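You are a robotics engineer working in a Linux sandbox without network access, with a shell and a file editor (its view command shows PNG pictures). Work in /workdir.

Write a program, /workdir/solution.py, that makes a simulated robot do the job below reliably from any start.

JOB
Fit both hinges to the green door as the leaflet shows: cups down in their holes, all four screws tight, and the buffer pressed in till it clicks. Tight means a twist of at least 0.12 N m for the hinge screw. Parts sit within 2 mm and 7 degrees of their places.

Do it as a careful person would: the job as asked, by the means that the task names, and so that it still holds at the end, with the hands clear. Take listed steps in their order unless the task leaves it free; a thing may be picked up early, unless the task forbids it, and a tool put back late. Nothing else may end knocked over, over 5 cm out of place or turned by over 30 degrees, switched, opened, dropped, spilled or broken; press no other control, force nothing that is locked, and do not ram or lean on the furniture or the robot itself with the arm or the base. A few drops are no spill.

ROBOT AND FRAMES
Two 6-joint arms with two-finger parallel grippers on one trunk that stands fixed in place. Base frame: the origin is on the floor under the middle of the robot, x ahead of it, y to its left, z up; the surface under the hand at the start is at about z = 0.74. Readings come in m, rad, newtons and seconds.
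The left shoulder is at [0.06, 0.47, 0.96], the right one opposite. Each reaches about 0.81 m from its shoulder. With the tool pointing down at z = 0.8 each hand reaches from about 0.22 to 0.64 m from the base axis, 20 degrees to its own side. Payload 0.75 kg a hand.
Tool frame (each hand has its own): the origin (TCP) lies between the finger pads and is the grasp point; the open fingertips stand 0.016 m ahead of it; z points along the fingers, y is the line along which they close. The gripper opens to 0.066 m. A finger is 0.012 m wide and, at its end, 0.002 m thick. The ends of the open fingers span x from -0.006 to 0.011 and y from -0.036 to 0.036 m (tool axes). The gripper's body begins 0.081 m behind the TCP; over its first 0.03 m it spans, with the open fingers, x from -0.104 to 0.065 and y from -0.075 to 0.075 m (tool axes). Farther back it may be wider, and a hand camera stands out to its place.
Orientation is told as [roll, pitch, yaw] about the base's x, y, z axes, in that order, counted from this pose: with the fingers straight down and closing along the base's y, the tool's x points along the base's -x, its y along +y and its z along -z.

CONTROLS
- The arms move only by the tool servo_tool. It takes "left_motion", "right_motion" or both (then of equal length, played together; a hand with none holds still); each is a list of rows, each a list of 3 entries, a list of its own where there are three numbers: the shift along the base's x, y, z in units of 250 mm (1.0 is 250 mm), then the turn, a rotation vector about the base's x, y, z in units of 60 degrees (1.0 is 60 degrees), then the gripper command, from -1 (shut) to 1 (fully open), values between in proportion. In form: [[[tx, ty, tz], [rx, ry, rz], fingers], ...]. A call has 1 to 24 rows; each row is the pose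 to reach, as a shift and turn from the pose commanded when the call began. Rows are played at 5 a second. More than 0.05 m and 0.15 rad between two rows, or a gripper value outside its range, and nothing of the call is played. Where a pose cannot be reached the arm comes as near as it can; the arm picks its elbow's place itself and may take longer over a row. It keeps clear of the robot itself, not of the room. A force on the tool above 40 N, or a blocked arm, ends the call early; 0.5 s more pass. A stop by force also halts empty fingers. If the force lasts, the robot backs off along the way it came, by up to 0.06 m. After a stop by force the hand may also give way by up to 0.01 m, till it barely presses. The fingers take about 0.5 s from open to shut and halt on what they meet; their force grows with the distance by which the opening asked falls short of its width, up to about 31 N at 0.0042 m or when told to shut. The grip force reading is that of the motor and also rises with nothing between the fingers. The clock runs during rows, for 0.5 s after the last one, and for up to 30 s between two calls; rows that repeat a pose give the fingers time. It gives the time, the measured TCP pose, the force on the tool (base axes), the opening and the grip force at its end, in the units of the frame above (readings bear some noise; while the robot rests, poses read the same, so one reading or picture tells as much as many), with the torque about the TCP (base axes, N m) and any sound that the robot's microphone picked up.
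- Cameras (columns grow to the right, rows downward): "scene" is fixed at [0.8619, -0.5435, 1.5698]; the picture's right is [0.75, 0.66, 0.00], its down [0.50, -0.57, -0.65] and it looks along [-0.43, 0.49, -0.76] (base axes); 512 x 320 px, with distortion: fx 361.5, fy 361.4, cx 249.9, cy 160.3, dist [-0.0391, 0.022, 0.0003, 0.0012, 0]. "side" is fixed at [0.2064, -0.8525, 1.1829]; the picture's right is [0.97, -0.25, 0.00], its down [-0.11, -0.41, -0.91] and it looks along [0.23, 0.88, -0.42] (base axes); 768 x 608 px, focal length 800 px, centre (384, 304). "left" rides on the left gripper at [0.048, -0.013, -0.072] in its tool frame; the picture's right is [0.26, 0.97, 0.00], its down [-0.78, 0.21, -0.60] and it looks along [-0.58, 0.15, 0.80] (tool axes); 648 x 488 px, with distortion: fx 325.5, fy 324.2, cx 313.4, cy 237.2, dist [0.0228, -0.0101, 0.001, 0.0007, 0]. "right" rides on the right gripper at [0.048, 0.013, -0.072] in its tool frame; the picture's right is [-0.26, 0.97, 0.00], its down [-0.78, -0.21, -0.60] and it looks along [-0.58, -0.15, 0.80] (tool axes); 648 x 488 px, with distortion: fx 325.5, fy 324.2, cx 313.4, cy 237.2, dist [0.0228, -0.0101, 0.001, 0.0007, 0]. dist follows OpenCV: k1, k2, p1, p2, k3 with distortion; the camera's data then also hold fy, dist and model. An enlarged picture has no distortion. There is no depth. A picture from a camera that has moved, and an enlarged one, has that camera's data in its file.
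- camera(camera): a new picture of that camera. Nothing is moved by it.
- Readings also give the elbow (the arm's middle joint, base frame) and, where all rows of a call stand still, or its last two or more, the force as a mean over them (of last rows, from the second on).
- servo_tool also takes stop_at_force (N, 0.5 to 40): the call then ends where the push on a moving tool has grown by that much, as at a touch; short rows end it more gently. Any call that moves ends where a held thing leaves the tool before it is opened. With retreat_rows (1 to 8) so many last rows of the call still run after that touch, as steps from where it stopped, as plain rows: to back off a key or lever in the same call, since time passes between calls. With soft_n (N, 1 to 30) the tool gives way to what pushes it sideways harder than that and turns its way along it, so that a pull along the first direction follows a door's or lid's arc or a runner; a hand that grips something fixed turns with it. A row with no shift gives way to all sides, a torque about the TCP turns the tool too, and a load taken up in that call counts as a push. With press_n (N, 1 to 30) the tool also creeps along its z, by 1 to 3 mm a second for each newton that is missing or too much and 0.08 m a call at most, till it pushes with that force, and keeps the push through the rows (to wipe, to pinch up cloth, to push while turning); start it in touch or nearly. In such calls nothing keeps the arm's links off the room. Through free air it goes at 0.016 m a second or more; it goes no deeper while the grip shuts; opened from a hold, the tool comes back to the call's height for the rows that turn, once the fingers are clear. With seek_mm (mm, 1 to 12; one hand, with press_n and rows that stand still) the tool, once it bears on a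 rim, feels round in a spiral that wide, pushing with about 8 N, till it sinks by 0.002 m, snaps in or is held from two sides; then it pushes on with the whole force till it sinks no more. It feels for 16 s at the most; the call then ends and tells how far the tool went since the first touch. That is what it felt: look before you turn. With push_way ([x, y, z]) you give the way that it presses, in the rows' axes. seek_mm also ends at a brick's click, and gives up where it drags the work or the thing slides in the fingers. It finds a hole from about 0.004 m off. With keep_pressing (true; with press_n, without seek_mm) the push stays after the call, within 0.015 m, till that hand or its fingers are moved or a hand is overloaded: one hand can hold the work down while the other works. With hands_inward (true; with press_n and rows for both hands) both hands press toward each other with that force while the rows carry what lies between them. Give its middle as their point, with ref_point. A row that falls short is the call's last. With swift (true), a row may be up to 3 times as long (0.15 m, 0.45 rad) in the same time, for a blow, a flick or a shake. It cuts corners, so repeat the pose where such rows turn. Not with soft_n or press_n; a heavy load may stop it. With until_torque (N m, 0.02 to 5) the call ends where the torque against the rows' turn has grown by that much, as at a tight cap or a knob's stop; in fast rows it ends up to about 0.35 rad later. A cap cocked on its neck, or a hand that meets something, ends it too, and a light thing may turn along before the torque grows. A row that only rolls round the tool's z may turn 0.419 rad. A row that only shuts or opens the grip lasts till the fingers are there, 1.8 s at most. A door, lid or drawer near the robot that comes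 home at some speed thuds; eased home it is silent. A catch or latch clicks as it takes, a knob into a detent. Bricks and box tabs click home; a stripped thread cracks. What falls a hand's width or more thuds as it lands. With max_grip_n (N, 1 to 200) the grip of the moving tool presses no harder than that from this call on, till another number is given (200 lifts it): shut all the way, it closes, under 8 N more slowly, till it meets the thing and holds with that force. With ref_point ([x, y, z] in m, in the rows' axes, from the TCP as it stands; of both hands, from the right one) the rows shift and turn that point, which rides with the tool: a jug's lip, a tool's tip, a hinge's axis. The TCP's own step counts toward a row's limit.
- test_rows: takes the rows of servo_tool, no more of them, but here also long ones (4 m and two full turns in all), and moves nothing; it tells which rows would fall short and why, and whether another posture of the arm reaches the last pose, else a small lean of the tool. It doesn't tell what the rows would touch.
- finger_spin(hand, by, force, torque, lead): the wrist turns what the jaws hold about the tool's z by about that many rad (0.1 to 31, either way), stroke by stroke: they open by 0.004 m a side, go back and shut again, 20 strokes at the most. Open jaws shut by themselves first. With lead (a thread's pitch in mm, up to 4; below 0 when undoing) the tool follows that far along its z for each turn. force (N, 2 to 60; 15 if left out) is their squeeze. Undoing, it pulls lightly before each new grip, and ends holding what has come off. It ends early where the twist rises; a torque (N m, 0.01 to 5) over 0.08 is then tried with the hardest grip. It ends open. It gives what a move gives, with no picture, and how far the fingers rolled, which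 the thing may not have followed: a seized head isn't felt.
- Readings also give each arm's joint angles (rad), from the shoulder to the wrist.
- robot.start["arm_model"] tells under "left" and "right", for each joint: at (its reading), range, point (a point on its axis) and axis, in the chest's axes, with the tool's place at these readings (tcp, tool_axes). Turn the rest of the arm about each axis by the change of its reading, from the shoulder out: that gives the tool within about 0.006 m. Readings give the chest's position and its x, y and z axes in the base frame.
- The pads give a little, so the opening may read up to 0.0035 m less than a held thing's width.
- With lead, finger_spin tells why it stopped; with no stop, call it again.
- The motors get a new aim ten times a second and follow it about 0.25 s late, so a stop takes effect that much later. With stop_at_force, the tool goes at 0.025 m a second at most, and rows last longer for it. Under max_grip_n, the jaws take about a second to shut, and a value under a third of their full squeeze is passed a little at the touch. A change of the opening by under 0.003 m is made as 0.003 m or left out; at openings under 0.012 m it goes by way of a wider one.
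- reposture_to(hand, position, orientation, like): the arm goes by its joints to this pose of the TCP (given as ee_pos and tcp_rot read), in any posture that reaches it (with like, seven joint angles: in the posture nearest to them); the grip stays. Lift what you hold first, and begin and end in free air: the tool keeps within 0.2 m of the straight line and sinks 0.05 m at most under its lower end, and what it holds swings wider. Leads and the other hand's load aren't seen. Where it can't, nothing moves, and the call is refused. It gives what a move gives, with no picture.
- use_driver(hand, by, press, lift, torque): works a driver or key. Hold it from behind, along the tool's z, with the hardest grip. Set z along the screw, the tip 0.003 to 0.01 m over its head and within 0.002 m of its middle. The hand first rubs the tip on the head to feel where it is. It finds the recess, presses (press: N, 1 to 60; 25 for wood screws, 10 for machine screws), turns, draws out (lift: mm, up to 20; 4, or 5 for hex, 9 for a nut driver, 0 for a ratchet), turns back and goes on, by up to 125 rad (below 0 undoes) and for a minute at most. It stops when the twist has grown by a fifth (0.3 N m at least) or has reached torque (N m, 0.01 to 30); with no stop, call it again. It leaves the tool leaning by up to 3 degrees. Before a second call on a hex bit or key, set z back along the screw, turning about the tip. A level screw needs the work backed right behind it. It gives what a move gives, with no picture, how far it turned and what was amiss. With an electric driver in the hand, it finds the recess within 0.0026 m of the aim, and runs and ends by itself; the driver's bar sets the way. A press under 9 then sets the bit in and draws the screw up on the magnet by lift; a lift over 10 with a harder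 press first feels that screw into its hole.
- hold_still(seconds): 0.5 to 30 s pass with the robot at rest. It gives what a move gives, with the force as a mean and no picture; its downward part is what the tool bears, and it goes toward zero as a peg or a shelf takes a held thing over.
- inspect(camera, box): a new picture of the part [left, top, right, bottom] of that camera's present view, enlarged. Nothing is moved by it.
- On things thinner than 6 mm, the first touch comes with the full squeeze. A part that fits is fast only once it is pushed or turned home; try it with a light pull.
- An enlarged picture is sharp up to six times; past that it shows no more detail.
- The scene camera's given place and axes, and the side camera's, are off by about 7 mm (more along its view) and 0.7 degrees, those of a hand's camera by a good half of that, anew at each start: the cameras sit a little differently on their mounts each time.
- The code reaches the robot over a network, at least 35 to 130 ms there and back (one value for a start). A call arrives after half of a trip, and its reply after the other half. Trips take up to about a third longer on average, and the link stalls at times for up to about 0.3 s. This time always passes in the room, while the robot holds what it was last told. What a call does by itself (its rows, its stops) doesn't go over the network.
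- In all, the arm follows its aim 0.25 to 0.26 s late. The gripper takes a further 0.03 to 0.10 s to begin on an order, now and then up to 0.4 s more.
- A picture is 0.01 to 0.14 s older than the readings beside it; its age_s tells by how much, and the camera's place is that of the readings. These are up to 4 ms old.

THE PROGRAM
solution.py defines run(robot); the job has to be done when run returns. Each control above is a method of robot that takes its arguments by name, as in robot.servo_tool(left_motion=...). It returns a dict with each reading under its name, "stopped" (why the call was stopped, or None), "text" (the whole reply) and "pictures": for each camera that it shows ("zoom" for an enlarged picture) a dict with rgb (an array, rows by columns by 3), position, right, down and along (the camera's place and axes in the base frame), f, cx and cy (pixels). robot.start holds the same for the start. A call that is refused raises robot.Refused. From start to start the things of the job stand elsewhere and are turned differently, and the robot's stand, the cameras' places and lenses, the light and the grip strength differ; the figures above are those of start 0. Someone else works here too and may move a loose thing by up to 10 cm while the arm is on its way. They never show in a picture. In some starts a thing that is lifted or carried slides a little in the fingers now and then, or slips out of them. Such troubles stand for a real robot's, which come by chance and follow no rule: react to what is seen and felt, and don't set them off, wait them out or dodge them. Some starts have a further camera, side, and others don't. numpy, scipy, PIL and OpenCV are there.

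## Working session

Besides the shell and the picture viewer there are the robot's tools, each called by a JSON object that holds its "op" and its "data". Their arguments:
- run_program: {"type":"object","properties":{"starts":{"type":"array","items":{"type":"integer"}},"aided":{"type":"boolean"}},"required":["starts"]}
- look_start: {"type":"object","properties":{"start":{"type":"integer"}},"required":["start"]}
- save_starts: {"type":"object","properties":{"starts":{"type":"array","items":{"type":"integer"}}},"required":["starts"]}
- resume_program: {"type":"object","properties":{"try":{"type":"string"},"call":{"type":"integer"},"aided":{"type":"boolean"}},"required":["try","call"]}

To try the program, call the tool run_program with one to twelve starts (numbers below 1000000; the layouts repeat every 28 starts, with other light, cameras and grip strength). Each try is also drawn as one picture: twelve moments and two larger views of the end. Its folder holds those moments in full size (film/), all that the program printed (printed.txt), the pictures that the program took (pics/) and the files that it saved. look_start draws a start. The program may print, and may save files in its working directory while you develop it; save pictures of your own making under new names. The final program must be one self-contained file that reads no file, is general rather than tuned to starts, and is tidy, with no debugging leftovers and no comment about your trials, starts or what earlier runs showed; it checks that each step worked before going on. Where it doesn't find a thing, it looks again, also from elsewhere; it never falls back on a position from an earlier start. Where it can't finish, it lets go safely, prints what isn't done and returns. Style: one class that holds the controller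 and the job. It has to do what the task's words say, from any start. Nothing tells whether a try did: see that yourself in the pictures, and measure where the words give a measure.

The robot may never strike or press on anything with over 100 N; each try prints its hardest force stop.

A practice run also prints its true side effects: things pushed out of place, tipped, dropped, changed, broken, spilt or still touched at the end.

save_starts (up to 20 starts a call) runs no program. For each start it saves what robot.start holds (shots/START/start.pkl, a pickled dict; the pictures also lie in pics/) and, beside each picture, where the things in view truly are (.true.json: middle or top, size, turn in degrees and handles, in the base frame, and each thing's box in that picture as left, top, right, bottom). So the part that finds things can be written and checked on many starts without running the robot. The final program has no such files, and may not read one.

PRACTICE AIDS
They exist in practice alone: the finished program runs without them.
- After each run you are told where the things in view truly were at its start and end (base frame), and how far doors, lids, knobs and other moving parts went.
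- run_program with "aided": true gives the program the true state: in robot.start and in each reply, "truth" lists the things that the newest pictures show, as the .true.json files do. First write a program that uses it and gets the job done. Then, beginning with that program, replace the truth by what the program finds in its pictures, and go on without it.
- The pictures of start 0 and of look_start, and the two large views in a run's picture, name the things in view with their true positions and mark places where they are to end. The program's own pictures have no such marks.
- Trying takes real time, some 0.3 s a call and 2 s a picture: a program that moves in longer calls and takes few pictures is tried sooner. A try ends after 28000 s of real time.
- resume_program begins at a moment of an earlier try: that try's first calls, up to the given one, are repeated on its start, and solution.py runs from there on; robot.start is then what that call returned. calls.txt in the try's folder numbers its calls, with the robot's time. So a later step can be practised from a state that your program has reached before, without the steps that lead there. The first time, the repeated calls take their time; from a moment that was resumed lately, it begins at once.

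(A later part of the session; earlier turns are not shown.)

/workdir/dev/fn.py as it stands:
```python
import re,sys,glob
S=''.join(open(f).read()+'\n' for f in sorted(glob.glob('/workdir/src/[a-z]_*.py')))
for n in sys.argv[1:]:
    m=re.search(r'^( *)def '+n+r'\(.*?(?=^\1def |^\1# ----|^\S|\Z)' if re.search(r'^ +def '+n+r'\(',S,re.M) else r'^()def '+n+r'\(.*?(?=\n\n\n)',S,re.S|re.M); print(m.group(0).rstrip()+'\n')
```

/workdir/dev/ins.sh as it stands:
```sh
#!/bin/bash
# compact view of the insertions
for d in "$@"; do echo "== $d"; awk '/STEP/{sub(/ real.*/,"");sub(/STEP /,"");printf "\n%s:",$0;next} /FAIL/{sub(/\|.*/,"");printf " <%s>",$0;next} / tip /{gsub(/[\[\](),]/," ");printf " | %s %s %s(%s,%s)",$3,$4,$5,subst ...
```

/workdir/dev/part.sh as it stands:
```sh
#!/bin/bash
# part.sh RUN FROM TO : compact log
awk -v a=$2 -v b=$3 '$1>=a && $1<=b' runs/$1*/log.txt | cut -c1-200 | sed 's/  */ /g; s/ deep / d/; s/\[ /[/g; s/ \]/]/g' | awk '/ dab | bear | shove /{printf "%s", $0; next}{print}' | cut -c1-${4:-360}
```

```bash
cd /workdir && dev/part.sh 057_start62 232 300 250; cat dev/hx.py | head -150
```

```text
232 door True 0.70 [504.7 -57.4] -0.61 hinge -0.7 [0.0, 0.0] pic 55
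232 stands True 0.84 [1. -0.5] [-0.2 -0.1 -0.3] ([0.603, 0.041, 0.766], 0) pic 55
232 STEP set screw 1 stand t=578 real=543
232 grip screw right fine z [0.73 0.16 -0.66] x [-0.7 0.2 -0.7] q [0.4 0.9 1.2 -0.6 0.9 -1.9]
239 refine screw True 0.81 moved 1 axis 0 spin -0 pic 56
241 dab [2.1 1.6 0.3] d0 242 dab [-0.9 -1. -1.9] d0 243 dab [0.1 -0.1 1.2] d0.002 244 shut w 9.7
246 hold True 0.77 w 9.7 [-0.5 -1.8 -0.6] [-0. 0.2 1.1] pic 57
249 hold True 0.70 w 9.7 [-0.5 -1.6 -0.4] [-0.2 0.1 1.1] pic 58
251 door True 0.55 [504.5 -56.6] -0.58 hinge -0.8 [-1.0, 0.0] pic 59
253 dab [0.4 -0.8 -2.] d0 254 dab [-0.1 0.1 0.4] d0 255 dab [1.7 1.6 0.4] d0.003 256 hold True 0.74 w 9.7 [-0.8 -2.6 -0.6] [-0.1 0.1 1.2] pic 60
256 door True 0.79 [503.4 -57.1] -0.58 hinge -0.4 [-1.0, 0.0] pic 60
256 tip [-15. 2.1 0.] ([0.587, -0.188, 0.767], 1)
257 dab [-1. 0.7 1.4] d0 258 dab [0.3 -0.8 -1.3] d0 259 hold True 0.64 w 9.7 [-1. -2.8 -0.8] [-0. 0.1 1.3] pic 61
259 door True 0.55 [504.1 -56.9] -0.58 hinge -0.4 [-1.0, 0.0] pic 61
259 tip [-1.1 -1.4 3.4] ([0.602, -0.191, 0.77], 3)
260 dab [0.2 1.9 -0.5] d0.0013 261 hold True 0.60 w 9.5 [-2.1 -3.1 0.4] [-1.3 0.2 2.5] pic 62
261 door True 0.51 [504.5 -57.6] -0.58 hinge -3.6 [-5.0, 0.0] pic 62
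261 tip [-0.3 3.9 -1.] ([0.602, -0.188, 0.767], 6)
262 shove [-1.1 1.1 0.2 1.7 4.6 7.2]263 hold True 0.56 w 9.5 [-2. -3.7 0.5] [-1.7 0. 3.5] pic 63
263 door True 0.58 [504.4 -58.5] -0.58 hinge -6.0 [-6.0, 0.0] pic 63
263 tip [-0.4 2.8 -1.1] ([0.601, -0.191, 0.767], 6)
264 shove [-2.7 3.2 0.3 3.2 5.3 10.1]265 hold True 0.66 w 9.5 [-2.5 -3.4 2.] [-1.8 -0. 3.4] pic 64
265 door True 0.53 [504.6 -59.] -0.58 hinge -11.8 [-10.0, 0.0] pic 64
265 tip [-3. 3.8 -0.6] ([0.599, -0.19, 0.767], 5)
266 shove [-0.7 0.6 1.4 3. 2.1 3.5]267 hold True 0.73 w 9.5 [-2.8 -2.8 2.8] [-1.8 -0. 3.3] pic 65
267 door True 0.52 [504.2 -59.1] -0.58 hinge -12.2 [-11.0, 0.0] pic 65
267 tip [-0.9 0.7 1.] ([0.601, -0.193, 0.769], 6)
268 dab [1. -0.9 1.] d0.0013 269 hold True 0.78 w 9.5 [-2.9 -3.1 3.5] [-1.8 -0.1 3.3] pic 66
269 door True 0.53 [504.1 -59.1] -0.58 hinge -11.9 [-11.0, 0.0] pic 66
269 tip [-3.9 0.9 0.7] ([0.597, -0.193, 0.769], 1)
270 dab [0.1 -0.9 1.] d0.0013 271 hold True 0.71 w 9.5 [-2.9 -3.2 3.7] [-1.8 -0.1 3.3] pic 67
271 door True 0.50 [504.2 -58.8] -0.58 hinge -12.0 [-11.0, 0.0] pic 67
271 tip [-5. 0.4 0.8] ([0.596, -0.193, 0.769], 1)
272 dab [0.6 -0.9 0.9] d0.0013 273 hold True 0.76 w 9.5 [-3. -2.8 3.8] [-1.8 -0.1 3.3] pic 68
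273 door True 0.50 [504.4 -58.8] -0.58 hinge -12.3 [-11.0, 0.0] pic 68
273 tip [-4.6 0.6 0.9] ([0.597, -0.193, 0.769], 1)
274 dab [-0.5 0.6 1.] d0.0013 275 hold True 0.71 w 9.5 [-3. -2.5 3.8] [-1.9 -0. 3.3] pic 69
275 door True 0.51 [504.3 -58.9] -0.58 hinge -9.9 [-11.0, 0.0] pic 69
275 tip [-4.4 2.1 0.8] ([0.597, -0.191, 0.769], 0)
276 press_on 2.1
277 hold True 0.72 w 9.5 [-2.8 -2.3 4.] [-1.8 -0.1 3.3] pic 70
277 door True 0.50 [504.6 -58.6] -0.58 hinge -10.3 [-11.0, 0.0] pic 70
277 tip [-3.6 2.4 0.8] ([0.598, -0.19, 0.769], 0)
278 dab [0.3 -0.4 0.9] d0.0013 279 hold True 0.69 w 9.5 [-3. -2.4 4.1] [-1.8 -0.1 3.3] pic 71
279 door True 0.49 [504.5 -58.7] -0.58 hinge -10.2 [-11.0, 0.0] pic 71
279 tip [-3.4 1.6 1.] ([0.598, -0.191, 0.768], 0)
280 press_on 2.3
281 hold True 0.73 w 9.5 [-2.9 -1.9 3.9] [-1.8 -0. 3.3] pic 72
281 door True 0.50 [504.4 -59.] -0.58 hinge -10.5 [-11.0, 0.0] pic 72
281 tip [-2.3 2.6 0.7] ([0.599, -0.191, 0.769], 0)
282 shove [-2.2 0.4 -0. -1.4 5.8 3.4]283 hold True 0.69 w 9.5 [-2.8 -1.7 3.9] [-1.8 -0. 3.3] pic 73
283 door True 0.47 [504.1 -58.8] -0.58 hinge -10.4 [-11.0, 0.0] pic 73
283 tip [-2.4 0.1 0.9] ([0.599, -0.193, 0.769], 1)
284 dab [0.3 -0.5 1.3] d0.0013 285 hold True 0.70 w 9.5 [-3.1 -2.1 4.2] [-1.8 -0. 3.3] pic 74
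285 door True 0.48 [504.5 -58.7] -0.58 hinge -10.2 [-11.0, 0.0] pic 74
285 tip [-4.9 1.3 1.] ([0.597, -0.192, 0.769], 1)
286 press_on 2.3
287 hold True 0.75 w 9.5 [-3.2 -2.7 4.1] [-1.8 -0. 3.3] pic 75
287 door True 0.55 [504.4 -58.4] -0.58 hinge -10.9 [-11.0, 0.0] pic 75
287 tip [-3.6 2.1 0.9] ([0.598, -0.191, 0.769], 1)
288 dab [-1.5 -0.5 -0.6] d0 289 dab [0.1 -0.2 0.9] d0 290 hold True 0.70 w 9.5 [-2.9 -1.3 4.4] [-1.8 -0. 3.2] pic 76
290 door True 0.53 [504.6 -58.3] -0.64 hinge -10.5 [-11.0, 0.0] pic 76
290 tip [-1.2 -0.8 5.7] ([0.601, -0.193, 0.773], 1)
291 dab [1. 0.5 1.1] d0.0013 292 hold True 0.75 w 9.5 [-3.1 -1.7 4.4] [-1.8 -0. 3.2] pic 77
292 door True 0.53 [504.7 -58.4] -0.64 hinge -12.5 [-11.0, 0.0] pic 77
292 tip [-4.5 2.2 1.1] ([0.597, -0.191, 0.769], 1)
293 press_on 2.4
294 hold True 0.64 w 9.5 [-3.2 -2.4 4.3] [-1.9 -0. 3.2] pic 78
294 door True 0.56 [504.5 -58.6] -0.64 hinge -13.1 [-12.0, 0.0] pic 78
294 tip [-3.7 3.7 -1.] ([0.597, -0.189, 0.767], 2)
295 shove [-1.8 2.9 -0.1 -2.5 3.6 7.5]296 hold True 0.64 w 9.5 [-3.1 -2.1 4.7] [-1.9 -0.1 3.2] pic 79
296 door True 0.50 [504.5 -58.6] -0.64 hinge -10.0 [-11.0, 0.0] pic 79
296 tip [-2.4 2.7 -0.9] ([0.599, -0.19, 0.767], 2)
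297 shove [-2.1 2.7 -0. 1. 4.7 11.9]298 hold True 0.55 w 9.5 [-3.4 -2.7 4.7] [-1.8 -0. 3.2] pic 80
298 door True 0.52 [504.7 -58.7] -0.64 hinge -9.9 [-11.0, 0.0] pic 80
298 tip [-2. 2.9 -1.] ([0.599, -0.19, 0.767], 2)
299 dab [0. 2. 1.2] d0.0013 300 hold True 0.77 w 9.5 [-3.7 -2.9 5.2] [-1.9 -0. 3.2] pic 81
300 door True 0.51 [504.5 -58.4] -0.64 hinge -10.0 [-11.0, 0.0] pic 81
300 tip [-4.5 2. 1.1] ([0.597, -0.191, 0.769], 1)
import pickle,time,json,glob,traceback,os
from sol import *
import sol
np.set_printoptions(linewidth=200,suppress=True,precision=2)
def sheet(ims,name='a',cols=4,w=384):
    ims=[cv2.resize(np.ascontiguousarray(i if i.ndim==3 else np.dstack([i]*3)),(w,int(round(w*ims[0].shape[0]/ims[0].shape[1]))),interpolation=cv2.INTER_AREA) for i in ims]
    while len(ims)%cols: ims.append(ims[0]*0)
    cv2.imwrite('/workdir/tmp/'+name+'.png',np.vstack([np.hstack(ims[i:i+cols]) for i in range(0,len(ims),cols)])[...,::-1])
def log(*a):
    with open('log.txt','a') as f: print(*a,file=f)
def save(n,o): pickle.dump(o,open(n+'.pkl','wb'))
def load(n): return pickle.load(open(n,'rb'))
def start_no(): return int(os.getcwd().split('start')[-1])
def truths(s):
    th={}
    for f in glob.glob(f'/workdir/shots/{s%28}/pics/*.true.json'):
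        for t in json.load(open(f))['things']: th[(t['name'],tuple(t['centre']))]=t
    return list(th.values())
def offline(V):
    F=Fitter.__new__(Fitter); F.things=[]; F.table=F.door=F.unseen=None; F.rng=np.random.default_rng(0)
    F.arms=[Record(name=n,side=s,bias=np.zeros(6),mount=np.eye(4),views=v,held=None,opening=OPEN,trim=np.zeros(6),sense=0) for (n,s),v in zip(SIDES.items(),V)]; return F
def draw(p,kind,T,im=None,col=(255,0,0)):
    im=p.rgb.copy() if im is None else im
    for u in edges(p,kind,T)[1]:
        if abs(u).max()<3000: cv2.circle(im,tuple(u.round().astype(int).tolist()),1,col,-1)
    return im
def true_pose(t):
    c=np.array(t['centre']); n=t['name']
    if n=='concealed hinge': K,A=HINGE,rz((t['yaw']+90)*DEG)@ry(t['tilt']*DEG)
    elif n=='hinge screw': K,A=SCREW,rz(t['yaw']*DEG)@ry(t['tilt']*DEG)
    elif n=='door buffer': K,A=BUFFER,rz(t['yaw']*DEG)@ry(t['tilt']*DEG)
    elif n=='electric cross screwdriver': return DRIVER,shift(c-[0,0,.153])@rz((t['yaw']+90)*DEG)
    elif n=='hinge block': return HINGE_BLOCK,shift(c[:2],TABLE)@rz((t['yaw']+90)*DEG)
    elif n=='screw block': return SCREW_BLOCK,shift(c[:2],TABLE)@rz((t['yaw']+90)*DEG)
    elif n=='wall unit door': return DOOR,shift(c[:2],TABLE+BOARD)@rz((t['yaw']+90)*DEG)
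    else: return None,None
    return K,shift(c-carry(A,K.middle))@A
class Dev(Fitter):
    """harness: remembers truths and pictures"""
    def __init__(s,robot):
        s.th={}; s.dabs=[]; s.pics=[]; s.n=0; super().__init__(robot); s.t0=time.time()
    def call(s,c,**a):
        r=super().call(c,**a); s.n+=1; s.why=(r.get('stopped'),r.get('left_width'),r.get('right_width'))
        if c=='inspect' and 'truth' in r: s.now=r['truth']
        return r
    def picture(s,arm,point=None,size=None):
        p=super().picture(arm,point,size); s.pics.append(p); p.truth=getattr(s,'now',[]); p.point=point; p.arm=arm.name; p.n=s.n; return p
    def err(s,thing,truth=None):
        c=[(norm(carry(T,K.middle)-carry(thing.pose,K.middle)),T,t) for t in (truth or s.pics[-1].truth) for K,T in [true_pose(t)] if K is thing.kind]
        if not c: return 'no truth'
        d,T,t=min(c,key=lambda c:c[0]); K=thing.kind
        ang=np.arccos(np.clip(T[:3,2]@thing.pose[:3,2],-1,1))/DEG
        return '%s d=%s axis %.1f yaw %.1f (tilt %s)'%(K.name,((carry(thing.pose,K.middle)-carry(T,K.middle))*1e3).round(1),ang,((heading(thing.pose)-heading(T))/DEG+180)%360-180,t['tilt'])
    def dump(s,name='state'):
        for a in s.arms: a.views=[]
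        save(name,Record(arms=s.arms,things=s.things,door=s.door,driver=s.driver,block=s.block,n=s.n,dabs=s.dabs,drawn=s.drawn,table=s.table))
def relink(S):
    K={k.name:k for k in (DOOR,HINGE,SCREW,BUFFER,DRIVER,TOOL_BLOCK,HINGE_BLOCK,SCREW_BLOCK,LEAFLET)}
    for t in S.things+[S.door]: t.kind=K[t.kind.name]; t.tried=[]; t.lost=getattr(t,'lost',False); t.fast=getattr(t,'fast',False)
    return S
import functools
def traced(cls,*names):
    for n in names:
        def mk(f,n):
            def g(s,*a,**k):
                r=f(s,*a,**k); getattr(s,'on_'+n)(r,*a,**k); return r
            return g
        setattr(cls,n,mk(getattr(cls,n),n))
def mm(v): return (np.asarray(v)*1e3).round(1)
class Trace(Dev):
    verbose=True
    def lg(s,*a): log('%3d'%s.n,*a)
    def tag(s,*items):
        s.pics[-1].over=getattr(s.pics[-1],'over',[])+[(k.name,T) for k,T in items if T is not None]
    def on_examine(s,r,arm,thing,point,*a):
        s.tag((thing.kind,thing.pose))
        if not r or s.unseen is None and len(s.things)>11: s.lg('examine',thing.kind.name,mm(point).round(),r,'%.2f'%thing.score)
    def refine(s,p,thing):
        T=thing.pose; r=super().refine(p,thing); s.tag((thing.kind,thing.pose)); m=thing.kind.middle
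        s.lg('refine',thing.kind.name,r,'%.2f'%thing.score,'moved %.0f axis %.0f spin %.0f'%(1e3*norm(carry(T,m)-carry(thing.pose,m)),angle_between(T,thing.pose)/DEG,heading(inv(T)@thing.pose)/DEG),'pic',len(s.pics)-1); return r
    def on_check_hold(s,r,arm,*a):
        s.tag((arm.held.kind,s.pics[-1].tool@arm.grip.hold)); x=untwist(shift(-arm.grip.point)@arm.grip.hold@arm.grip.tool@shift(arm.grip.point))
        s.lg('hold',r,'%.2f'%arm.held.score,'w %.1f'%(s.width(arm)*1e3),(x[:3]/DEG).round(1),mm(x[3:]),'' if arm.grip.fine else 'ROUGH','pic',len(s.pics)-1)
    def on_fit_door(s,r,*a,**k): s.tag((DOOR,s.door.pose)); s.lg('door',r,'%.2f'%s.door.score,mm(s.door.pose[:2,3]),'%.2f'%(heading(s.door.pose)/DEG)+s.__dict__.pop('turn',''),'pic',len(s.pics)-1)
    def on_choose_grip(s,r,thing,fg): arm,g,T,q=r; s.lg('grip',thing.kind.name,arm.name,'fine' if g.fine else 'rough','z',g.tool[:3,2].round(2),'x',g.tool[:3,0].round(1),'q',q.round(1))
    def on_dab(s,r,arm,goal,point,way=None,deep=0,**k):
        s.dabs.append((arm.name,goal,np.array(point),way,deep,k.get('gain',.6),r,arm.trim.copy(),s.joints(arm),arm.held and arm.held.kind.name,s.n))
        if s.verbose: s.lg('   dab',mm(r),'deep',deep,s.readings.get('sounds') or '')
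    def on_fingers(s,r,arm,opening,*a):
        if opening==0 and not arm.held: s.lg('   shut w %.1f'%(s.width(arm)*1e3))
    def on_servo(s,r,arm,*a,**k):
        if not r: s.lg('SHORT',[l for l in s.readings['text'].split('\n') if 'reach' in l],s.joints(arm).round(2))
    def on_take_aim(s,r,arm,*a): s.lg('take_aim',arm.jolted)
    def on_find_driver(s,r,*a):
        s.tag((DRIVER,s.driver.pose),(BLOCK_ALONE,s.block.pose)); s.lg('driver %.2f block %.2f'%(s.driver.score,s.block.score),s.err(s.driver),'block turn %.1f'%((heading(s.block.pose)-heading(s.driver.pose))/DEG),'pic',len(s.pics)-1)
    def on_spot_driver(s,r,*a): s.lg('spot',mm(r[:2,3]))
    def on_survey(s,r): s.lg('survey',[s.err(t,truths(start_no())) for t in s.things+[s.door] if t.kind.flat or t.kind is HINGE])
    def on_set_down(s,r,arm,*a): s.lg('set down')
    def tr(s,name,near):
        c=[t for t in s.pics[-1].truth if t['name']==name]
        return min(((t['centre'],t['tilt']) for t in c),key=lambda t:norm(np.array(t[0])-near),default=None)
    def on_tip_over(s,r,arm,hole,*a): s.lg('tip',None if r is None else mm(r),s.tr('hinge screw' if arm.held.kind is SCREW else 'door buffer',s.tool(arm)[:3,3]))
    def on_stands(s,r,arm,t,*a): s.tag((t.kind,t.pose)); s.lg('stands',r,'%.2f'%t.score,(t.error[:2]/DEG).round(1),mm(t.error[3:]),s.tr('hinge screw' if t.kind is SCREW else 'door buffer',t.pose[:3,3]),'pic',len(s.pics)-1)
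    def on_aim_bit(s,r,arm,t):
        T=s.pics[-1].tool@arm.grip.hold; s.tag((BIT,T),(SCREW,t.pose)); s.lg('aim',r,'bit %.2f screw %.2f'%(s.driver.score,t.score),mm(T[:3,3]-carry(t.pose,RECESS)),'pic',len(s.pics)-1)
    def on_bear_down(s,r,arm,goal,point,force,*a):
        if s.verbose: s.lg('   bear',force,'sank %.1f'%(r*1e3),mm(offset(goal,s.tool(arm),point)[:3]),'F',s.readings[arm.name+'_wrist_force'],s.readings[arm.name+'_ft_torque'][2],*[l for l in s.readings['text'].split('\n') if 'heard' in l.lower()])
    def on_push(s,r,arm,goal,point,force,*a,**k):
        if force<0: s.lg('   pull',force,mm(offset(goal,s.tool(arm),point)),'F',s.readings[arm.name+'_wrist_force'],s.readings[arm.name+'_ft_torque'])
        if getattr(s,'pl',None): s.lg('   plough',mm(offset(s.pl[0],s.tool(arm),point)[:3]),'lead',mm((goal-s.pl[0])[:3,3]),'F',s.readings[arm.name+'_wrist_force'])
    def plough(s,arm,goal,point,way):
        s.lg('plough',arm.name,mm(carry(goal,point)),mm(way),goal[:3,2].round(2)); s.pl=(goal,)
        try: super().plough(arm,goal,point,way)
        finally: s.pl=None
    def on_press_on(s,r,arm,d): s.lg('   press_on %.1f'%(d*1e3))
    def on_feel_level(s,r,arm,*a): s.lg('   level',mm(arm.bias))
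    def on_shove(s,r,arm,goal): s.lg('   shove',mm(offset(goal,s.tool(arm))))
    def on_fit_flange(s,r,p,h,*a): s.tag((HINGE,h.pose)); s.turn=' hinge %.1f %s'%(heading(h.seat)/DEG,[t['yaw']+90 for t in p.truth if t['name']=='wall unit door' or t['name']=='concealed hinge' and norm(t['centre']-h.pose[:3,3])<.06])
    def on_seated(s,r,h,cup): s.tag((HINGE,h.pose)); e=getattr(h,'error',np.zeros(6)); s.lg('seated',r[0],'%.2f'%h.score,(e[:3]/DEG).round(1),mm(e[3:]),[ (t['centre'],t['yaw'],t['tilt']) for t in s.pics[-1].truth if t['name'] in ('concealed hinge','wall unit door')])
    def report(s,e): s.lg('FAIL',e,'|',s.why if 'left the' in str(e) else '')
    def follow(s,arm,path):
        st=Record(path=np.array(path),q0=s.joints(arm),side=arm.side,balls=s.balls(arm),boxes=s.obstacles(),n=s.n)
        try: return super().follow(arm,path)
        except RuntimeError as e:
            st.q1=s.joints(arm); st.text=s.readings['text']; save('stop%d'%s.n,st); raise
    def attempt(s,m,*a):
        s.lg('STEP',s.pending()[0][0] if s.pending() else '',m.__name__,'t=%.0f real=%.0f'%(s.readings['t'],time.time()-s.t0))
        r=super().attempt(m,*a); s.flush(); return r
    def flush(s):
        for i,p in enumerate(s.pics):
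            if p is not None and not getattr(p,'stored',0):
                p.stored=1; q=Record(**{**vars(p),'cache':{}}); q.rgb=cv2.imencode('.jpg',p.rgb,[1,95])[1]; save('p%03d'%i,q)
            if p is not None and i<len(s.pics)-2: s.pics[i]=None
    def restore(s,path):
        S=relink(load(path)); lens=[a.lens for a in s.arms]
        s.arms,s.things,s.door,s.driver,s.block,s.n=S.arms,S.things,S.door,S.driver,S.block,S.n; s.drawn=getattr(S,'drawn',s.drawn)
    def __init__(s,robot):
        if 'left' not in robot.start.get('pictures',{}): robot.start.setdefault('pictures',{}).update(left=None,right=None)
        super().__init__(robot)
    def check(s,name):
        pics,s.pics=s.pics,[]; s.dump(name); s.pics=pics; s.lg('CHECKPOINT',name)
traced(Trace,'press_on','push','shove','fit_flange','find_driver','spot_driver','survey','fingers','servo','take_aim','examine','check_hold','fit_door','choose_grip','dab','set_down','seated','tip_over','stands','aim_bit','bear_down')
def pic(run,i):
    p=load(glob.glob(f'/workdir/runs/{run}*')[0]+'/p%03d.pkl'%i); p.rgb=cv2.imdecode(p.rgb,1); return p
def show(run,idx,cols=4,w=480):
    K={k.name:k for k in (DOOR,HINGE,SCREW,BUFFER,DRIVER,BIT,TOOL_BLOCK,BLOCK_ALONE)}; ims=[]
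    for i in idx:
        r,i=i if isinstance(i,tuple) else (run,i)
        p=pic(r,i); im=p.rgb.copy()
        for (n,T),c in zip(getattr(p,'over',[])[::-1],((255,0,0),(0,0,255),(0,255,255))): draw(p,K[n],T,im,c)
```

```bash
cd /workdir && for r in runs/05[3-7]*; do dev/ins.sh $r | grep -E "set screw" | grep " sh" | grep -v "^936" | cut -c1-330 | sed "s|^|${r#runs/} |"; done | grep -v 057_start62; echo; for r in runs/05[3-7]*; do dev/ins.sh $r | grep -E "set screw" ; done | grep -c stands=True
```

```text
054_start49 217 set screw 1 stand t=529: gr0.79 | -16.9 1.9 -0.(67,1) | -0.1 0.6 3.6(7,1) | -2.8 0.6 0.3(67,8) sh | -3.1 0.8 0.8(67,16) | 9.3 -0.9 6.7(72,4) | -5.3 0.4 4.8(67,40) <266 FAIL the screw does not find its hole >
054_start49 267 set screw 1 stand t=636: gr0.67 | -15.3 1.1 0.(67,3) | 1.5 -2.3 4.3(71,2) | 3.5 0.2 -0.8(66,0) sh | 2.9 0. -0.6(66,0) sh | 3.4 0.3 -0.8(66,0) sh | 2.6 -0. -0.4(66,0) | 5.2 3.9 3.6(71,11) | 0.2 2. 0.9(68,9) | 0.9 -0.9 0.2(67,4) stands=True
054_start50 223 set screw 3 stand t=576: gl0.6 | -15.2 -1.8 0.(67,1) | -0.4 0.9 2.9(69,2) | 0.1 -1.5 1.1(68,6) | 0.2 -2.9 0.7(69,45) sh R | -1.8 3.9 2.1(69,45) | 0.2 0.5 3.8(71,35) <273 FAIL the screw does not find its hole >
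055_start52 643 set screw 2 stand t=1894: gr0.67 | -15.9 0.4 -0.(67,1) | -1.7 0.7 4.1(71,1) | 2.6 0.2 -0.4(66,0) sh | 5.5 0.4 -0.2(66,0) sh | -1.3 -1.2 1.8(69,0) | -3.5 -1.9 4.3(7,10) | -1.4 -0.3 -0.3(66,0) stands=True
056_start58 289 set screw 3 stand t=696: gl0.67 | -15.3 -2.3 0.(67,6) | -0.1 -1. 2.9(69,6) | 1.6 -0. 0.2(67,2) sh | 1.9 0.8 -0.8(66,0) stands=True

76
```

```bash
cd /workdir && cat src/d_motion.py
```

```text
# ----------------------------------------------------------------------------------- the job

class Fitter:
    """Drives the two arms and does the job.  A step that fails raises RuntimeError."""

    def __init__(self, robot):
        self.robot, self.readings = robot, dict(robot.start)
        self.rng = np.random.default_rng(0)
        self.table = self.door = self.driver = self.block = self.unseen = None
        self.things, self.drawn = [], np.zeros(3)
        self.surveyed, self.heard = False, set()
        self.arms = [Record(name=name, side=side, bias=np.zeros(6), mount=np.eye(4), trim=np.zeros(6), sense=0,
                            opening=OPEN, held=None, grip=None, stroke=None, parked=False, jolted=False, views=[], tint=None,
                            lens=robot.start["pictures"][name]) for name, side in SIDES.items()]
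        for arm in self.arms:
            arm.command = forward(arm.side, self.motor_aim(arm, self.joints(arm)))

    # ---- readings

    def call(self, control, **arguments):
        try:
            reply = getattr(self.robot, control)(**arguments)
        except self.robot.Refused as refusal:
            raise RuntimeError(f"{control} was refused: {refusal}") from refusal
        self.readings.update(reply)
        self.heard |= {sound for sound in ("click", "snap") if sound in reply["text"].partition("heard:")[2]}
        return reply

    def read_pose(self, arm):
        pose = shift(self.readings[arm.name + "_ee_pos"])
        pose[:3, :3] = Rotation.from_euler("xyz", self.readings[arm.name + "_tcp_rot"]).as_matrix()
        return pose @ DOWN

    def joints(self, arm):
        """True joint angles; the pose reading refines the coarser angle readings."""
        joints = np.delete(self.readings[arm.name + "_joint angles"], 2)
        weights = np.repeat([1e4, 2e3], 3)
        jac = jacobian(arm.side, joints) * weights[:, None]
        error = offset(forward(arm.side, joints), self.read_pose(arm)) * weights
        return joints + np.linalg.solve(jac.T @ jac + np.eye(6) / 0.002 ** 2, jac.T @ error) + arm.bias

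    def tool(self, arm):
        return forward(arm.side, self.joints(arm))

    def width(self, arm):
        return self.readings[arm.name + "_width"]

    # ---- moving

    def weight(self, arm, joints):
        return gravity(arm.side, joints, arm.held.kind.mass if arm.held else 0)

    def friction(self, arm, joints):
        """By how much each joint stays behind its aim."""
        return MM * (np.array([5, 2, 2.5, 3, 3, 4]) + [0, 1.6, 1.6, 0, 0, 0] * abs(self.weight(arm, joints)))

    def motor_aim(self, arm, joints):
        """What to ask of the soft joints so that they come to rest at these true angles."""
        return joints - arm.bias - GIVE * self.weight(arm, joints) + arm.trim

    def last_aim(self, arm):
        return nearest(arm.side, arm.command, self.joints(arm) - arm.bias)

    def play(self, arm, aims):
        """Send motor aims, one a row, with rows put in where a step would be too long; returns whether all ran."""
        last, poses = self.last_aim(arm), []
        for aim in aims:
            step = offset(forward(arm.side, last), forward(arm.side, aim))
            count = int(max(norm(step[:3]) / 0.04, norm(step[3:]) / 0.12)) + 1
            poses.extend(forward(arm.side, np.linspace(last, aim, count + 1)[1:]))
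            last = aim
        return all(self.servo(arm, poses[first:first + 24]) for first in range(0, len(poses), 24))

    def servo(self, arm, poses):
        """Command some poses and watch over the load; returns whether the arm could take them all."""
        steps = [offset(arm.command, pose) for pose in poses]
        rows = [[(s[:3] / 0.25).tolist(), (s[3:] / (60 * DEG)).tolist(), 2 * arm.opening / OPEN - 1] for s in steps]
        reply = self.call("servo_tool", **{arm.name + "_motion": rows})
        stopped, short = reply["stopped"], "out of reach" in reply["text"]
        arm.command, arm.jolted = poses[-1], arm.jolted or short or bool(stopped)
        if stopped:
            arm.command = self.read_pose(arm)
        elif short:
            arm.command = forward(arm.side, self.motor_aim(arm, self.joints(arm)))
        if arm.held and (self.width(arm) < 0.4 * arm.grip.width or "left the tool" in (stopped or "")):
            thing, arm.held = arm.held, None
            pose = self.tool(arm) @ arm.grip.hold
            thing.pose, thing.lost = shift(0, 0, -self.gap(thing.kind, pose)) @ pose, True
            raise RuntimeError(f"the {thing.kind.name} left the fingers")
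        if stopped:
            raise RuntimeError(f"the {arm.name} arm was stopped: {stopped}")
        return not short

    def fingers(self, arm, opening, rows=4):
        if opening != arm.opening:
            arm.opening = opening
            self.servo(arm, [arm.command] * rows)

    def follow(self, arm, path):
        arm.parked = False
        return self.play(arm, [self.motor_aim(arm, joints) for joints in [*path, path[-1]]])

    def line(self, arm, goal, step=0.015):
        """Move the tool in a straight line."""
        path, start = [self.joints(arm)], self.tool(arm)
        way = offset(start, goal)
        count = int(max(norm(way[:3]) / step, norm(way[3:]) / 0.06)) + 1
        for part in np.arange(1, count + 1) / count:
            pose = shift(start[:3, 3] + way[:3] * part) @ turn(way[3:] * part) @ shift(-start[:3, 3]) @ start
            path.append(nearest(arm.side, pose, path[-1]))
        if abs(np.diff(path, axis=0)).max() > 0.5 or path[-1][2] < ELBOW_SET + 0.1 or not self.follow(arm, path[1:]):
            raise RuntimeError(f"a straight move is out of the {arm.name} arm's reach")

    def obstacles(self, *but):
        things = [thing for thing in [self.door, self.unseen, *self.things] if thing
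                  and not any(thing is other for other in (*but, *(arm.held for arm in self.arms)))]
        return [(thing.pose @ pose, half) for thing in things for pose, half in thing.kind.boxes]

    def balls(self, arm):
        if not arm.held:
            return hand_balls(arm.opening)
        load = carry(arm.grip.hold, arm.held.kind.hull)
        return np.vstack([hand_balls(arm.grip.width), np.c_[load, np.zeros(len(load))]])

    def travel(self, arm, goal, opening=OPEN):
        """Go to a posture by a free path, with the other arm out of the way; empty fingers end so far open."""
        for other in self.arms:
            if other is not arm and goal is not PARKED:
                self.park(other)
        if not arm.held and opening < arm.opening:
            self.fingers(arm, opening)
        balls, boxes, arm.trim, arm.sense = self.balls(arm), self.obstacles(), np.zeros(6), 0

        def room(joints):
            return clearance(arm.side, joints, balls, boxes)

        for _ in range(4):
            corners = route(self.joints(arm), goal, room, self.rng)
            if corners is None:
                raise RuntimeError(f"the {arm.name} arm finds no free way")
            self.follow(arm, paced(arm.side, corners, balls, room))
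            arrived = abs(self.joints(arm) - goal).max() < 0.15
            if arm.jolted:
                self.take_aim(arm, goal if arrived else self.joints(arm))
            if arrived:
                return self.fingers(arm, arm.opening if arm.held else opening)
        raise RuntimeError(f"the {arm.name} arm does not reach its posture")

    def take_aim(self, arm, joints):
        """Command the posture that the arm has outright, so that its commanded pose is known again."""
        aim = self.motor_aim(arm, joints)
        pose = forward(arm.side, aim)
        with suppress(RuntimeError):
            reply = self.call("reposture_to", hand=arm.name, position=pose[:3, 3].tolist(), like=np.insert(aim, 2, 0).tolist(),
                              orientation=Rotation.from_matrix((pose @ DOWN)[:3, :3]).as_euler("xyz").tolist())
            arm.jolted = bool(reply["stopped"])
            arm.command = self.read_pose(arm) if arm.jolted else pose

    def park(self, arm):
        if not arm.parked:
            self.travel(arm, PARKED)
            arm.parked = True

    def dab(self, arm, goal, point, way=-UP, deep=0.0, gain=0.6):
        """Draw straight back a little and come at a pose afresh, then aim deeper if told to.

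        Every joint arrives from the same side each time, so that its friction repeats, and
        the arm's trim learns from the miss.  Returns by how much the tool's point missed.
        """
        joints = nearest(arm.side, goal, self.joints(arm))
        weights = np.repeat([1, 0.05], 3)
        jac = jacobian(arm.side, joints, point) * weights[:, None]
        cure = np.linalg.solve(jac.T @ jac + 0.012 ** 2 * np.eye(6), jac.T) * weights
        ahead = cure[:, :3] @ way
        arm.sense = np.where(ahead + 0.2 * arm.sense > -0.15, 1, -1)
        lag = arm.sense * self.friction(arm, joints)
        aim = self.motor_aim(arm, joints) + lag
        clear = self.last_aim(arm) - 0.008 * ahead - 2 * lag * (abs(ahead) > 0.15)
        back = aim - 0.005 * ahead - 2 * lag - 0.003 * arm.sense
        depths = np.r_[-0.004, -0.002, np.linspace(0, deep, 1 + int(np.ceil(deep / 0.003)))]
        self.play(arm, [clear, clear, back, back] + [aim + ahead * depth for depth in depths])
        arm.stroke = aim + ahead * deep, ahead
        error = offset(self.tool(arm), goal, point)
        miss = -error[:3]
        if deep:
            error[:3] -= way * (error[:3] @ way)
        arm.trim = arm.trim + gain * cure @ error
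        return miss

    def press_on(self, arm, depth):
        """Go on from the end of the last dab, every joint in the sense that it had."""
        aim, ahead = arm.stroke
        self.play(arm, [aim + ahead * depth * part for part in (0.5, 1, 1)])

    def settle(self, arm, goal, point, way=-UP, tries=3):
        """Learn the arm's trim for a pose in free air; returns whether the arm gets there."""
        for gain in (1, 0.7, 0.5, 0.4)[:tries]:
            miss = norm(self.dab(arm, goal, point, way, gain=gain))
            if miss < 0.8 * MM:
                break
        return miss < 5 * MM

    def arrive(self, arm, goal, point, way, deep):
        """Dab at a pose until the point lands close to it; returns False if something is in the way."""
        blocked = 0
        for tried in range(6):
            miss = self.dab(arm, goal, point, way, deep)
            blocked = (blocked + 1) * (miss @ way < -4.5 * MM)
            if blocked > 1 or not blocked and norm(miss - (deep > 0) * way * (miss @ way)) < (1.2 + tried / 4) * MM:
                break
        return not blocked

    def push(self, arm, goal, point, force, rows=3):
        """Hold a pose while the joints' give presses the point down with about this force."""
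        joints = nearest(arm.side, goal, self.joints(arm))
        aim = self.motor_aim(arm, joints) - GIVE * jacobian(arm.side, joints, point)[2] * force
        last = self.last_aim(arm)
        self.play(arm, [*np.linspace(last, aim, int(abs(aim - last).max() / 0.015) + 2)[1:]] + [aim] * rows)

    def bear_down(self, arm, goal, point, force, rows=3):
        """Push straight down in line with a pose, from the height that the point has; returns how far it sank."""
        before = carry(self.tool(arm), point)[2]
        self.push(arm, shift(0, 0, before - carry(goal, point)[2]) @ goal, point, force, rows)
        return before - carry(self.tool(arm), point)[2]

    def shove(self, arm, goal):
        """Move the tool to a pose that is a few mm away, without drawing back first."""
        joints = self.joints(arm)
        step = nearest(arm.side, goal, joints) - joints
        aim = self.motor_aim(arm, joints + step)
        self.play(arm, [aim] + [aim + np.clip(step / 0.002, -1, 1) * self.friction(arm, joints)] * 3)

    def plough(self, arm, goal, point, way):
        """Move the tool's point along a way from a pose, aiming ever farther ahead while something holds it back."""
        along, lead = way / norm(way), 0 * UP
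        for _ in range(int(norm(way) / 0.008) + 12):
            rest = way - offset(goal, self.tool(arm), point)[:3]
            if rest @ along < 0.002:
                break
            lead = lead + along * min(rest @ along, 0.008) + np.clip((rest - along * (rest @ along)) / 2, -0.003, 0.003)
            lead[2] = max(lead[2], -0.008)
            self.push(arm, shift(lead) @ goal, point, 0, rows=1)
        self.push(arm, shift(-0.004 * along) @ self.tool(arm), point, 0)

    def rise(self, arm, height):
        self.line(arm, shift(0, 0, height) @ self.tool(arm))

    def postures(self, arm, tools, balls, boxes, room=(0.003, 0.014)):
        """Best posture and its cost for each run of tool poses (last axis but two) in a stack."""
        joints, cost = inverse(arm.side, tools)
        cost = cost.mean(-1) / 2 + cost[..., 0] / 2
        cost[abs(joints - joints[..., :1, :]).max((-1, -2)) > 0.7] = np.inf
        usable = np.isfinite(cost)
        if usable.any():
            space = np.hstack([clearance(arm.side, part, balls, boxes).min(-1)
                               for part in np.array_split(joints[usable], usable.sum() // 500 + 1)])
            cost[usable] += shortfall(space, room[1], room[0])
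        cost += 0.06 * abs(joints[..., 0, :] - self.joints(arm)).sum(-1) + 0.08 * abs(joints[..., 0, 3])
        return np.where((cost[0] <= cost[1])[..., None, None], *joints), cost.min(0)
```

```bash
cd /workdir && for r in runs/04[4-9]* runs/05[0-7]*; do [ -f $r/log.txt ] && grep -B2 -A9 -E "FAIL the (screw|buffer|hinge|driver) left" $r/log.txt | awk -v r=${r#runs/} '/FAIL the .* left/{match($0,/row [0-9]+/); printf "\n%s %s %s %s <- %s ->", r,$1,$4,substr($0,RSTART,RLENGTH),prev; f=1; next} f&&/examine.*True/{gsub(/  */," "); printf " %s", $0; f=0} {prev=substr($0,1,40); gsub(/  */," ",prev)}' ; done | cut -c1-150
```

```text
049_start30 217 hinge  <- 216 hold True 0.72 w 17.1 [-0.2 -0.9 0. -> 226 examine hinge [745. 345. 757.] True 0.42
049_start30 267 hinge  <- 266 hold True 0.72 w 17.1 [ 0.2 0.3 -0. -> 272 examine hinge [559. 198. 775.] True 0.64
049_start53 148 hinge  <- 147 hold True 0.83 w 17.0 [-0.3 -0.9 -0. -> 155 examine hinge [ 450. -100. 775.] True 0.63
050_start28 116 hinge  <- 115 hold True 0.61 w 17.2 [-0.1 -0.6 -0. -> 124 examine hinge [715. 265. 757.] True 0.48
050_start28 353 screw  <- 352 tip [ 0.3 -0.7 5. ] ([0.64, -0.07,  -> 365 examine screw [695. -65. 743.] True 0.75
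050_start33 294 screw  <- 293 tip [ 2.1 -0.3 5.1] ([0.605, -0.14, -> 305 examine screw [ 665. -140. 743.] True 0.80
050_start34 232 screw  <- 231 tip [0.1 0.9 2. ] ([0.605, 0.04, 0.7 -> 244 examine screw [655. -20. 743.] True 0.92
051_start41 248 screw row 24 <- 246 hold True 0.60 w 9.6 [ 0.6 -1.7 -1.  -> 256 examine screw [570. 65. 761.] True 0.65
051_start41 285 screw row 1 <- 284 tip [1.7 1.4 1.4] ([0.603, 0.094, 0. -> 297 examine screw [640. 75. 743.] True 0.65
052_start9 113 hinge row 4 <- 112 shut w 17.2 -> 118 examine hinge [503. 436. 757.] True 0.59
053_start43 439 screw row 3 <- 438 tip [-0. -0.7 1.2] ([0.609, -0.041 -> 453 examine screw [ 505. -105. 761.] True 0.84
053_start45 168 hinge row 4 <- 167 shut w 17.3 -> 173 examine hinge [466. 156. 775.] True 0.54
053_start45 356 screw row 1 <- 355 dab [ 0.3 -0.6 2. ] deep 0  -> 365 examine screw [586. 178. 761.] True 0.79
053_start46 322 screw row 8 <- 321 tip [ 0.8 -0.7 5.8] ([0.604, 0.138, -> 333 examine screw [570. 160. 761.] True 0.92
054_start50 222 screw row 3 <- 221 hold True 0.61 w 9.4 [0.6 1.8 1. ] [ -> 227 examine screw [438. -15. 761.] True 0.80
054_start50 380 screw row 5 <- 378 hold True 0.70 w 9.6 [ 1.8 0. -1.1 -> 388 examine screw [575. 5. 761.] True 0.81
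054_start50 645 buffer row 1 <- 643 hold True 0.88 w 14.6 [0.2 0.8 0.8]  -> 652 examine buffer [ 430. -310. 744.] True 0.67
055_start52 109 hinge row 4 <- 108 shut w 17.0 -> 122 examine hinge [375. -20. 757.] True 0.64
055_start52 135 hinge row 5 <- 134 hold True 0.84 w 22.3 [-0.2 -0. 0. -> 140 examine hinge [422. 32. 775.] True 0.69
055_start52 180 hinge row 19 <- 179 hold True 0.62 w 17.0 [-0.3 -0.7 0. ->
055_start52 471 screw row 18 <- 470 hold True 0.76 w 9.6 [-0.7 1.8 -2.7 -> 479 examine screw [500. -20. 761.] True 0.76
055_start52 787 driver row 14 <- 786 hold True 0.77 w 41.5 [ 0.8 -0. -0. -> 793 examine driver [494. -38. 791.] True 0.67
055_start55 224 screw row 13 <- 223 hold True 0.53 w 9.5 [-1.5 -1. 2.  -> 231 examine screw [550. -30. 761.] True 0.87
055_start55 746 buffer row 8 <- 744 hold True 0.81 w 14.6 [0.1 1.9 0. ]  -> 753 examine buffer [ 595. -180. 744.] True 0.54
056_start81 362 screw row 4 <- 361 hold True 0.58 w 9.5 [ -0.2 -25.3 - -> 369 examine screw [ 475. -235. 761.] True 0.83
056_start81 493 screw row 8 <- 492 tip [ 0.4 -0.1 4. ] ([0.614, -0.136 -> 504 examine screw [ 655. -105. 743.] True 0.74
057_start56 618 driver row 24 <- 617 STEP put the driver back stow_driver -> 623 examine driver [524. -4. 791.] True 0.78
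057_start62 517 screw row 7 <- 516 dab [-1. 0.2 -1.4] deep 0  -> 522 examine screw [ 417. -161. 761.] True 0.69
057_start66 264 screw row 7 <- 263 hold True 0.69 w 9.5 [-4.1 -3.1 0.5 -> 271 examine screw [355. 70. 761.] True 0.86
057_start66 380 screw row 15 <- 379 hold True 0.50 w 9.5 [-1.4 -0.4 0.7 -> 387 examine screw [ 340. -360. 743.] True 0.89
```

```bash
cd /workdir && python dev/fn.py fit_door fit_flange move_door on_door find_door look_from_above picture find_again refine; cat dev/exp_whole.py
```

```text
    def fit_door(self, picture, point, loose=1.0, screens=(), level=None):
        """Correct the door's pose near a point, by its own edges and those of the hinges in it.

        A level that has been felt is kept.
        """
        level, play = (TABLE + BOARD, 0.0008) if level is None else (level, 1e-5)
        hinges = [thing for thing in self.things if thing.kind is HINGE and thing.seat is not None]
        others = [*screens] + [(arm.held.kind, self.tool(arm) @ arm.grip.hold) for arm in self.arms if arm.held]
        others += [(thing.kind, thing.pose) for thing in self.things if thing.kind in (SCREW, BUFFER) and thing.seat is not None]
        start = shift(0, 0, level - self.door.pose[2, 3]) @ self.door.pose
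        for hinge in hinges:
            if norm(hinge.pose[:3, 3] - point) < 0.04:
                return self.fit_flange(picture, hinge, start, loose, play, others)
        whole = shape("door", "any", DOOR.parts + [carry(hinge.seat, part) for hinge in hinges for part in HINGE.parts],
                      DOOR.marks + [(carry(hinge.seat, line), up) for hinge in hinges for line, up in HINGE.marks],
                      MM, flat=True)
        fit = track(picture, whole, start, np.r_[1e-4, 1e-4, 0.012 * loose, 0.004 * loose, 0.004 * loose, play],
                    np.array([5, 3.5, 2, 1.2, 0.7]) * [loose, loose, loose ** 0.5, 1, 1], shift(point), others)
        self.door.score = fit.score if fit.count > 50 else 0
        if self.door.score > 0.4:
            self.move_door(shift(fit.pose[:3, 3]) @ rz(heading(fit.pose)))
        return self.door.score > 0.4

    def fit_flange(self, picture, hinge, door, loose, play, others):
        """Correct the door's pose by a close view of a hinge, which may have turned in its hole."""
        def best(poses, windows, margin=0.0):
            fits = [track(picture, FLANGE, pose, [0.003, 0.003, 0.04, 0.002, 0.002, play], windows, pose,
                          others + [(DOOR, door @ shift(0, 0, -0.002))]) for pose in poses]
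            return max(fits, key=lambda fit: fit.score + margin * (fit is fits[0]))

        guess = door @ hinge.seat
        fit = best([guess] + [guess @ shift(carry(rz(angle), [far, 0, 0])) for far in np.arange(0.003, 0.0031 + 0.004 * loose, 0.004)
                              for angle in circle(round(2000 * far))], (2.5, 1.5, 1, 0.7), 0.04)
        for step in (3, 1.5):
            fit = best(rolled(fit.pose, np.multiply(step, both_ways(0, 1, 2, 3, 4)[1:3 + 3 * int(step)])), (1.5, 1, 0.7), 0.04)
        self.door.score = fit.score if fit.count > 50 else 0
        if self.door.score < 0.45:
            return False
        cup, door = shift(hinge.seat[:3, 3]), shift((fit.pose - guess)[:3, 3]) @ door
        edge = track(picture, EDGE, door, [1e-4, 1e-4, 0.015, 0.001, 0.001, 1e-4], (2, 1.2, 0.7), fit.pose,
                     others + [(HINGE, fit.pose), (RIM, fit.pose)])
        self.move_door(shift(fit.pose[:3, 3]) @ rz(heading(edge.pose if edge.score > 0.6 else door)) @ inv(cup))
        hinge.seat = cup @ rz(heading(inv(self.door.pose) @ fit.pose))
        hinge.pose = self.door.pose @ hinge.seat
        return True

    def move_door(self, pose):
        """Take note of the door's pose, and carry along what is on it."""
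        riding = [thing for thing in self.things if not thing.kind.flat and self.on_door(carry(thing.pose, thing.kind.middle))]
        for thing in riding:
            thing.pose = pose @ inv(self.door.pose) @ thing.pose
        self.door.pose = pose

    def on_door(self, point):
        return (abs(carry(inv(self.door.pose), point)) < DOOR.corners.max(0) + [0, 0, 1])[:3].all()

    def find_door(self):
        """Find the door afresh from above."""
        for attempt in range(3):
            pictures = []
            for arm in self.arms:
                cost, joints = self.viewpoint(arm, self.door.pose[:3, 3], 0.42, (15, 30, 45), chance=attempt)
                if np.isfinite(cost) and not arm.held:
                    self.travel(arm, joints)
                    pictures.append(self.picture(arm))
            score, pose = stamp(pictures, "green", *face((-0.13, -0.1985, BOARD), (0.13, 0.1985, BOARD)),
                                heading(self.door.pose) + np.arange(-45, 46, 3) * DEG)
            if score > 0.25:
                self.move_door(pose @ shift(0, 0, BOARD))
                if all([self.fit_door(picture, self.door.pose[:3, 3], 3.0) for picture in pictures]):
                    self.door.lost = False
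                    return
        raise RuntimeError("the door is not found again")

    def look_from_above(self, point, tilts=(10, 0, 25, 40, 55), closest=0.22, **options):
        """Bring the best placed camera over a point; returns its arm."""
        views = [(*self.viewpoint(arm, point, distance, tilts, **options), arm, extra)
                 for arm in self.arms if not arm.held for distance, extra in ((closest, 0), (closest + 0.08, 0.4), (0.42, 1))]
        cost, joints, arm, _ = min(views, key=lambda view: view[0] + view[3] + 0.5 * view[2].parked)
        if not np.isfinite(cost):
            raise RuntimeError("a place cannot be seen from anywhere")
        self.travel(arm, joints)
        return arm

    def picture(self, arm, point=None, size=None):
        """A picture from a hand's camera, enlarged to a field of some size round a point."""
        rows, columns = arm.lens["rgb"].shape[:2]
        width, middle = columns, np.array([columns, rows]) / 2
        if point is not None:
            x, y, z = carry(inv(self.tool(arm) @ arm.mount @ CAMERA[arm.name]), point)
            if z < 0.02:
                raise RuntimeError("the place to be seen is not before the camera")
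            middle = np.array([x, y]) / z * arm.lens["f"] + [arm.lens["cx"], arm.lens["cy"]]
            width = np.clip(arm.lens["f"] * size / z * columns / rows, columns / 6, columns)
        span = np.array([width, width * rows / columns])
        corner = np.clip(middle - span / 2, 0, [columns, rows] - span)
        picture = self.snapshot(arm.name, np.r_[corner, corner + span])
        picture.read = nearest(arm.side, picture.pose @ inv(CAMERA[arm.name]), self.joints(arm) - arm.bias)
        picture.opening, picture.tint = self.width(arm) + (0.002 if arm.held else 0), arm.tint
        return self.place_picture(arm, picture)

    def find_again(self, thing):
        """Search ever wider round the place where a thing was last known to be, and then all over the table."""
        thing.lost = True
        if self.in_block(thing):
            thing.pose = shift(self.block.pose[:3, 3]) @ rz(heading(thing.pose))
            with suppress(RuntimeError):
                return self.find_driver([])
        known, last, refuted = thing.pose, carry(thing.pose, thing.kind.middle), []
        last[2] = self.level(last[:2]) + thing.kind.size / 7
        for attempt in range(10):
            place = last + np.r_[self.rng.normal(0, 0.03 * attempt, 2), 0] if attempt < 6 else self.somewhere()
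            with suppress(RuntimeError):
                arm = self.look_from_above(place, chance=min(attempt / 2, 2), but=thing)
                if attempt == 0 and self.examine(arm, thing, place) and self.confirm(thing):
                    return
                suspects = [(merit - norm(point - last) * (attempt < 6), point)
                            for merit, point in self.suspects(thing.kind, [self.picture(arm)], thing)
                            if sum(norm(point - other) < 0.02 for other in refuted) < 2]
                for _, point in sorted(suspects, key=lambda suspect: -suspect[0])[:3]:
                    if self.examine(arm, thing, point) and self.confirm(thing, 0.7):
                        return
                    refuted.append(point)
            thing.pose = known
        raise RuntimeError(f"a {thing.kind.name} is not found again")

    def refine(self, picture, thing):
        """Correct a thing's pose from a picture; returns whether it is about where it was thought to be."""
        kind, pivot = thing.kind, shift(carry(thing.pose, thing.kind.middle))
        thing.score, pose = self.best_fit(picture, thing, [thing.pose])
        if thing.score < kind.least + 0.15:
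            poses = [pivot @ rz(angle * DEG) @ inv(pivot) @ thing.pose for angle in both_ways(0, 8, 16)[1:]]
            thing.score, pose = max((thing.score, pose), self.best_fit(picture, thing, sweep(picture, kind, poses, 0.01, 3)),
                                    key=lambda fit: fit[0])
        if thing.score > kind.least:
            thing.pose = pose
        return thing.score > kind.least

from hx import *
def run(robot):
    sol.TRIES=5; sol.STEPS=60; F=Trace(robot)
    try: F.run()
    except Exception: log(traceback.format_exc()[-1200:])
    log('END',[s[0] for s in F.pending()],F.n,'calls','real %.0f'%(time.time()-F.t0),F.readings['t'],'cpu %.0f'%time.process_time(),'rss',__import__('resource').getrusage(0).ru_maxrss//1024); F.flush(); F.dump()
```

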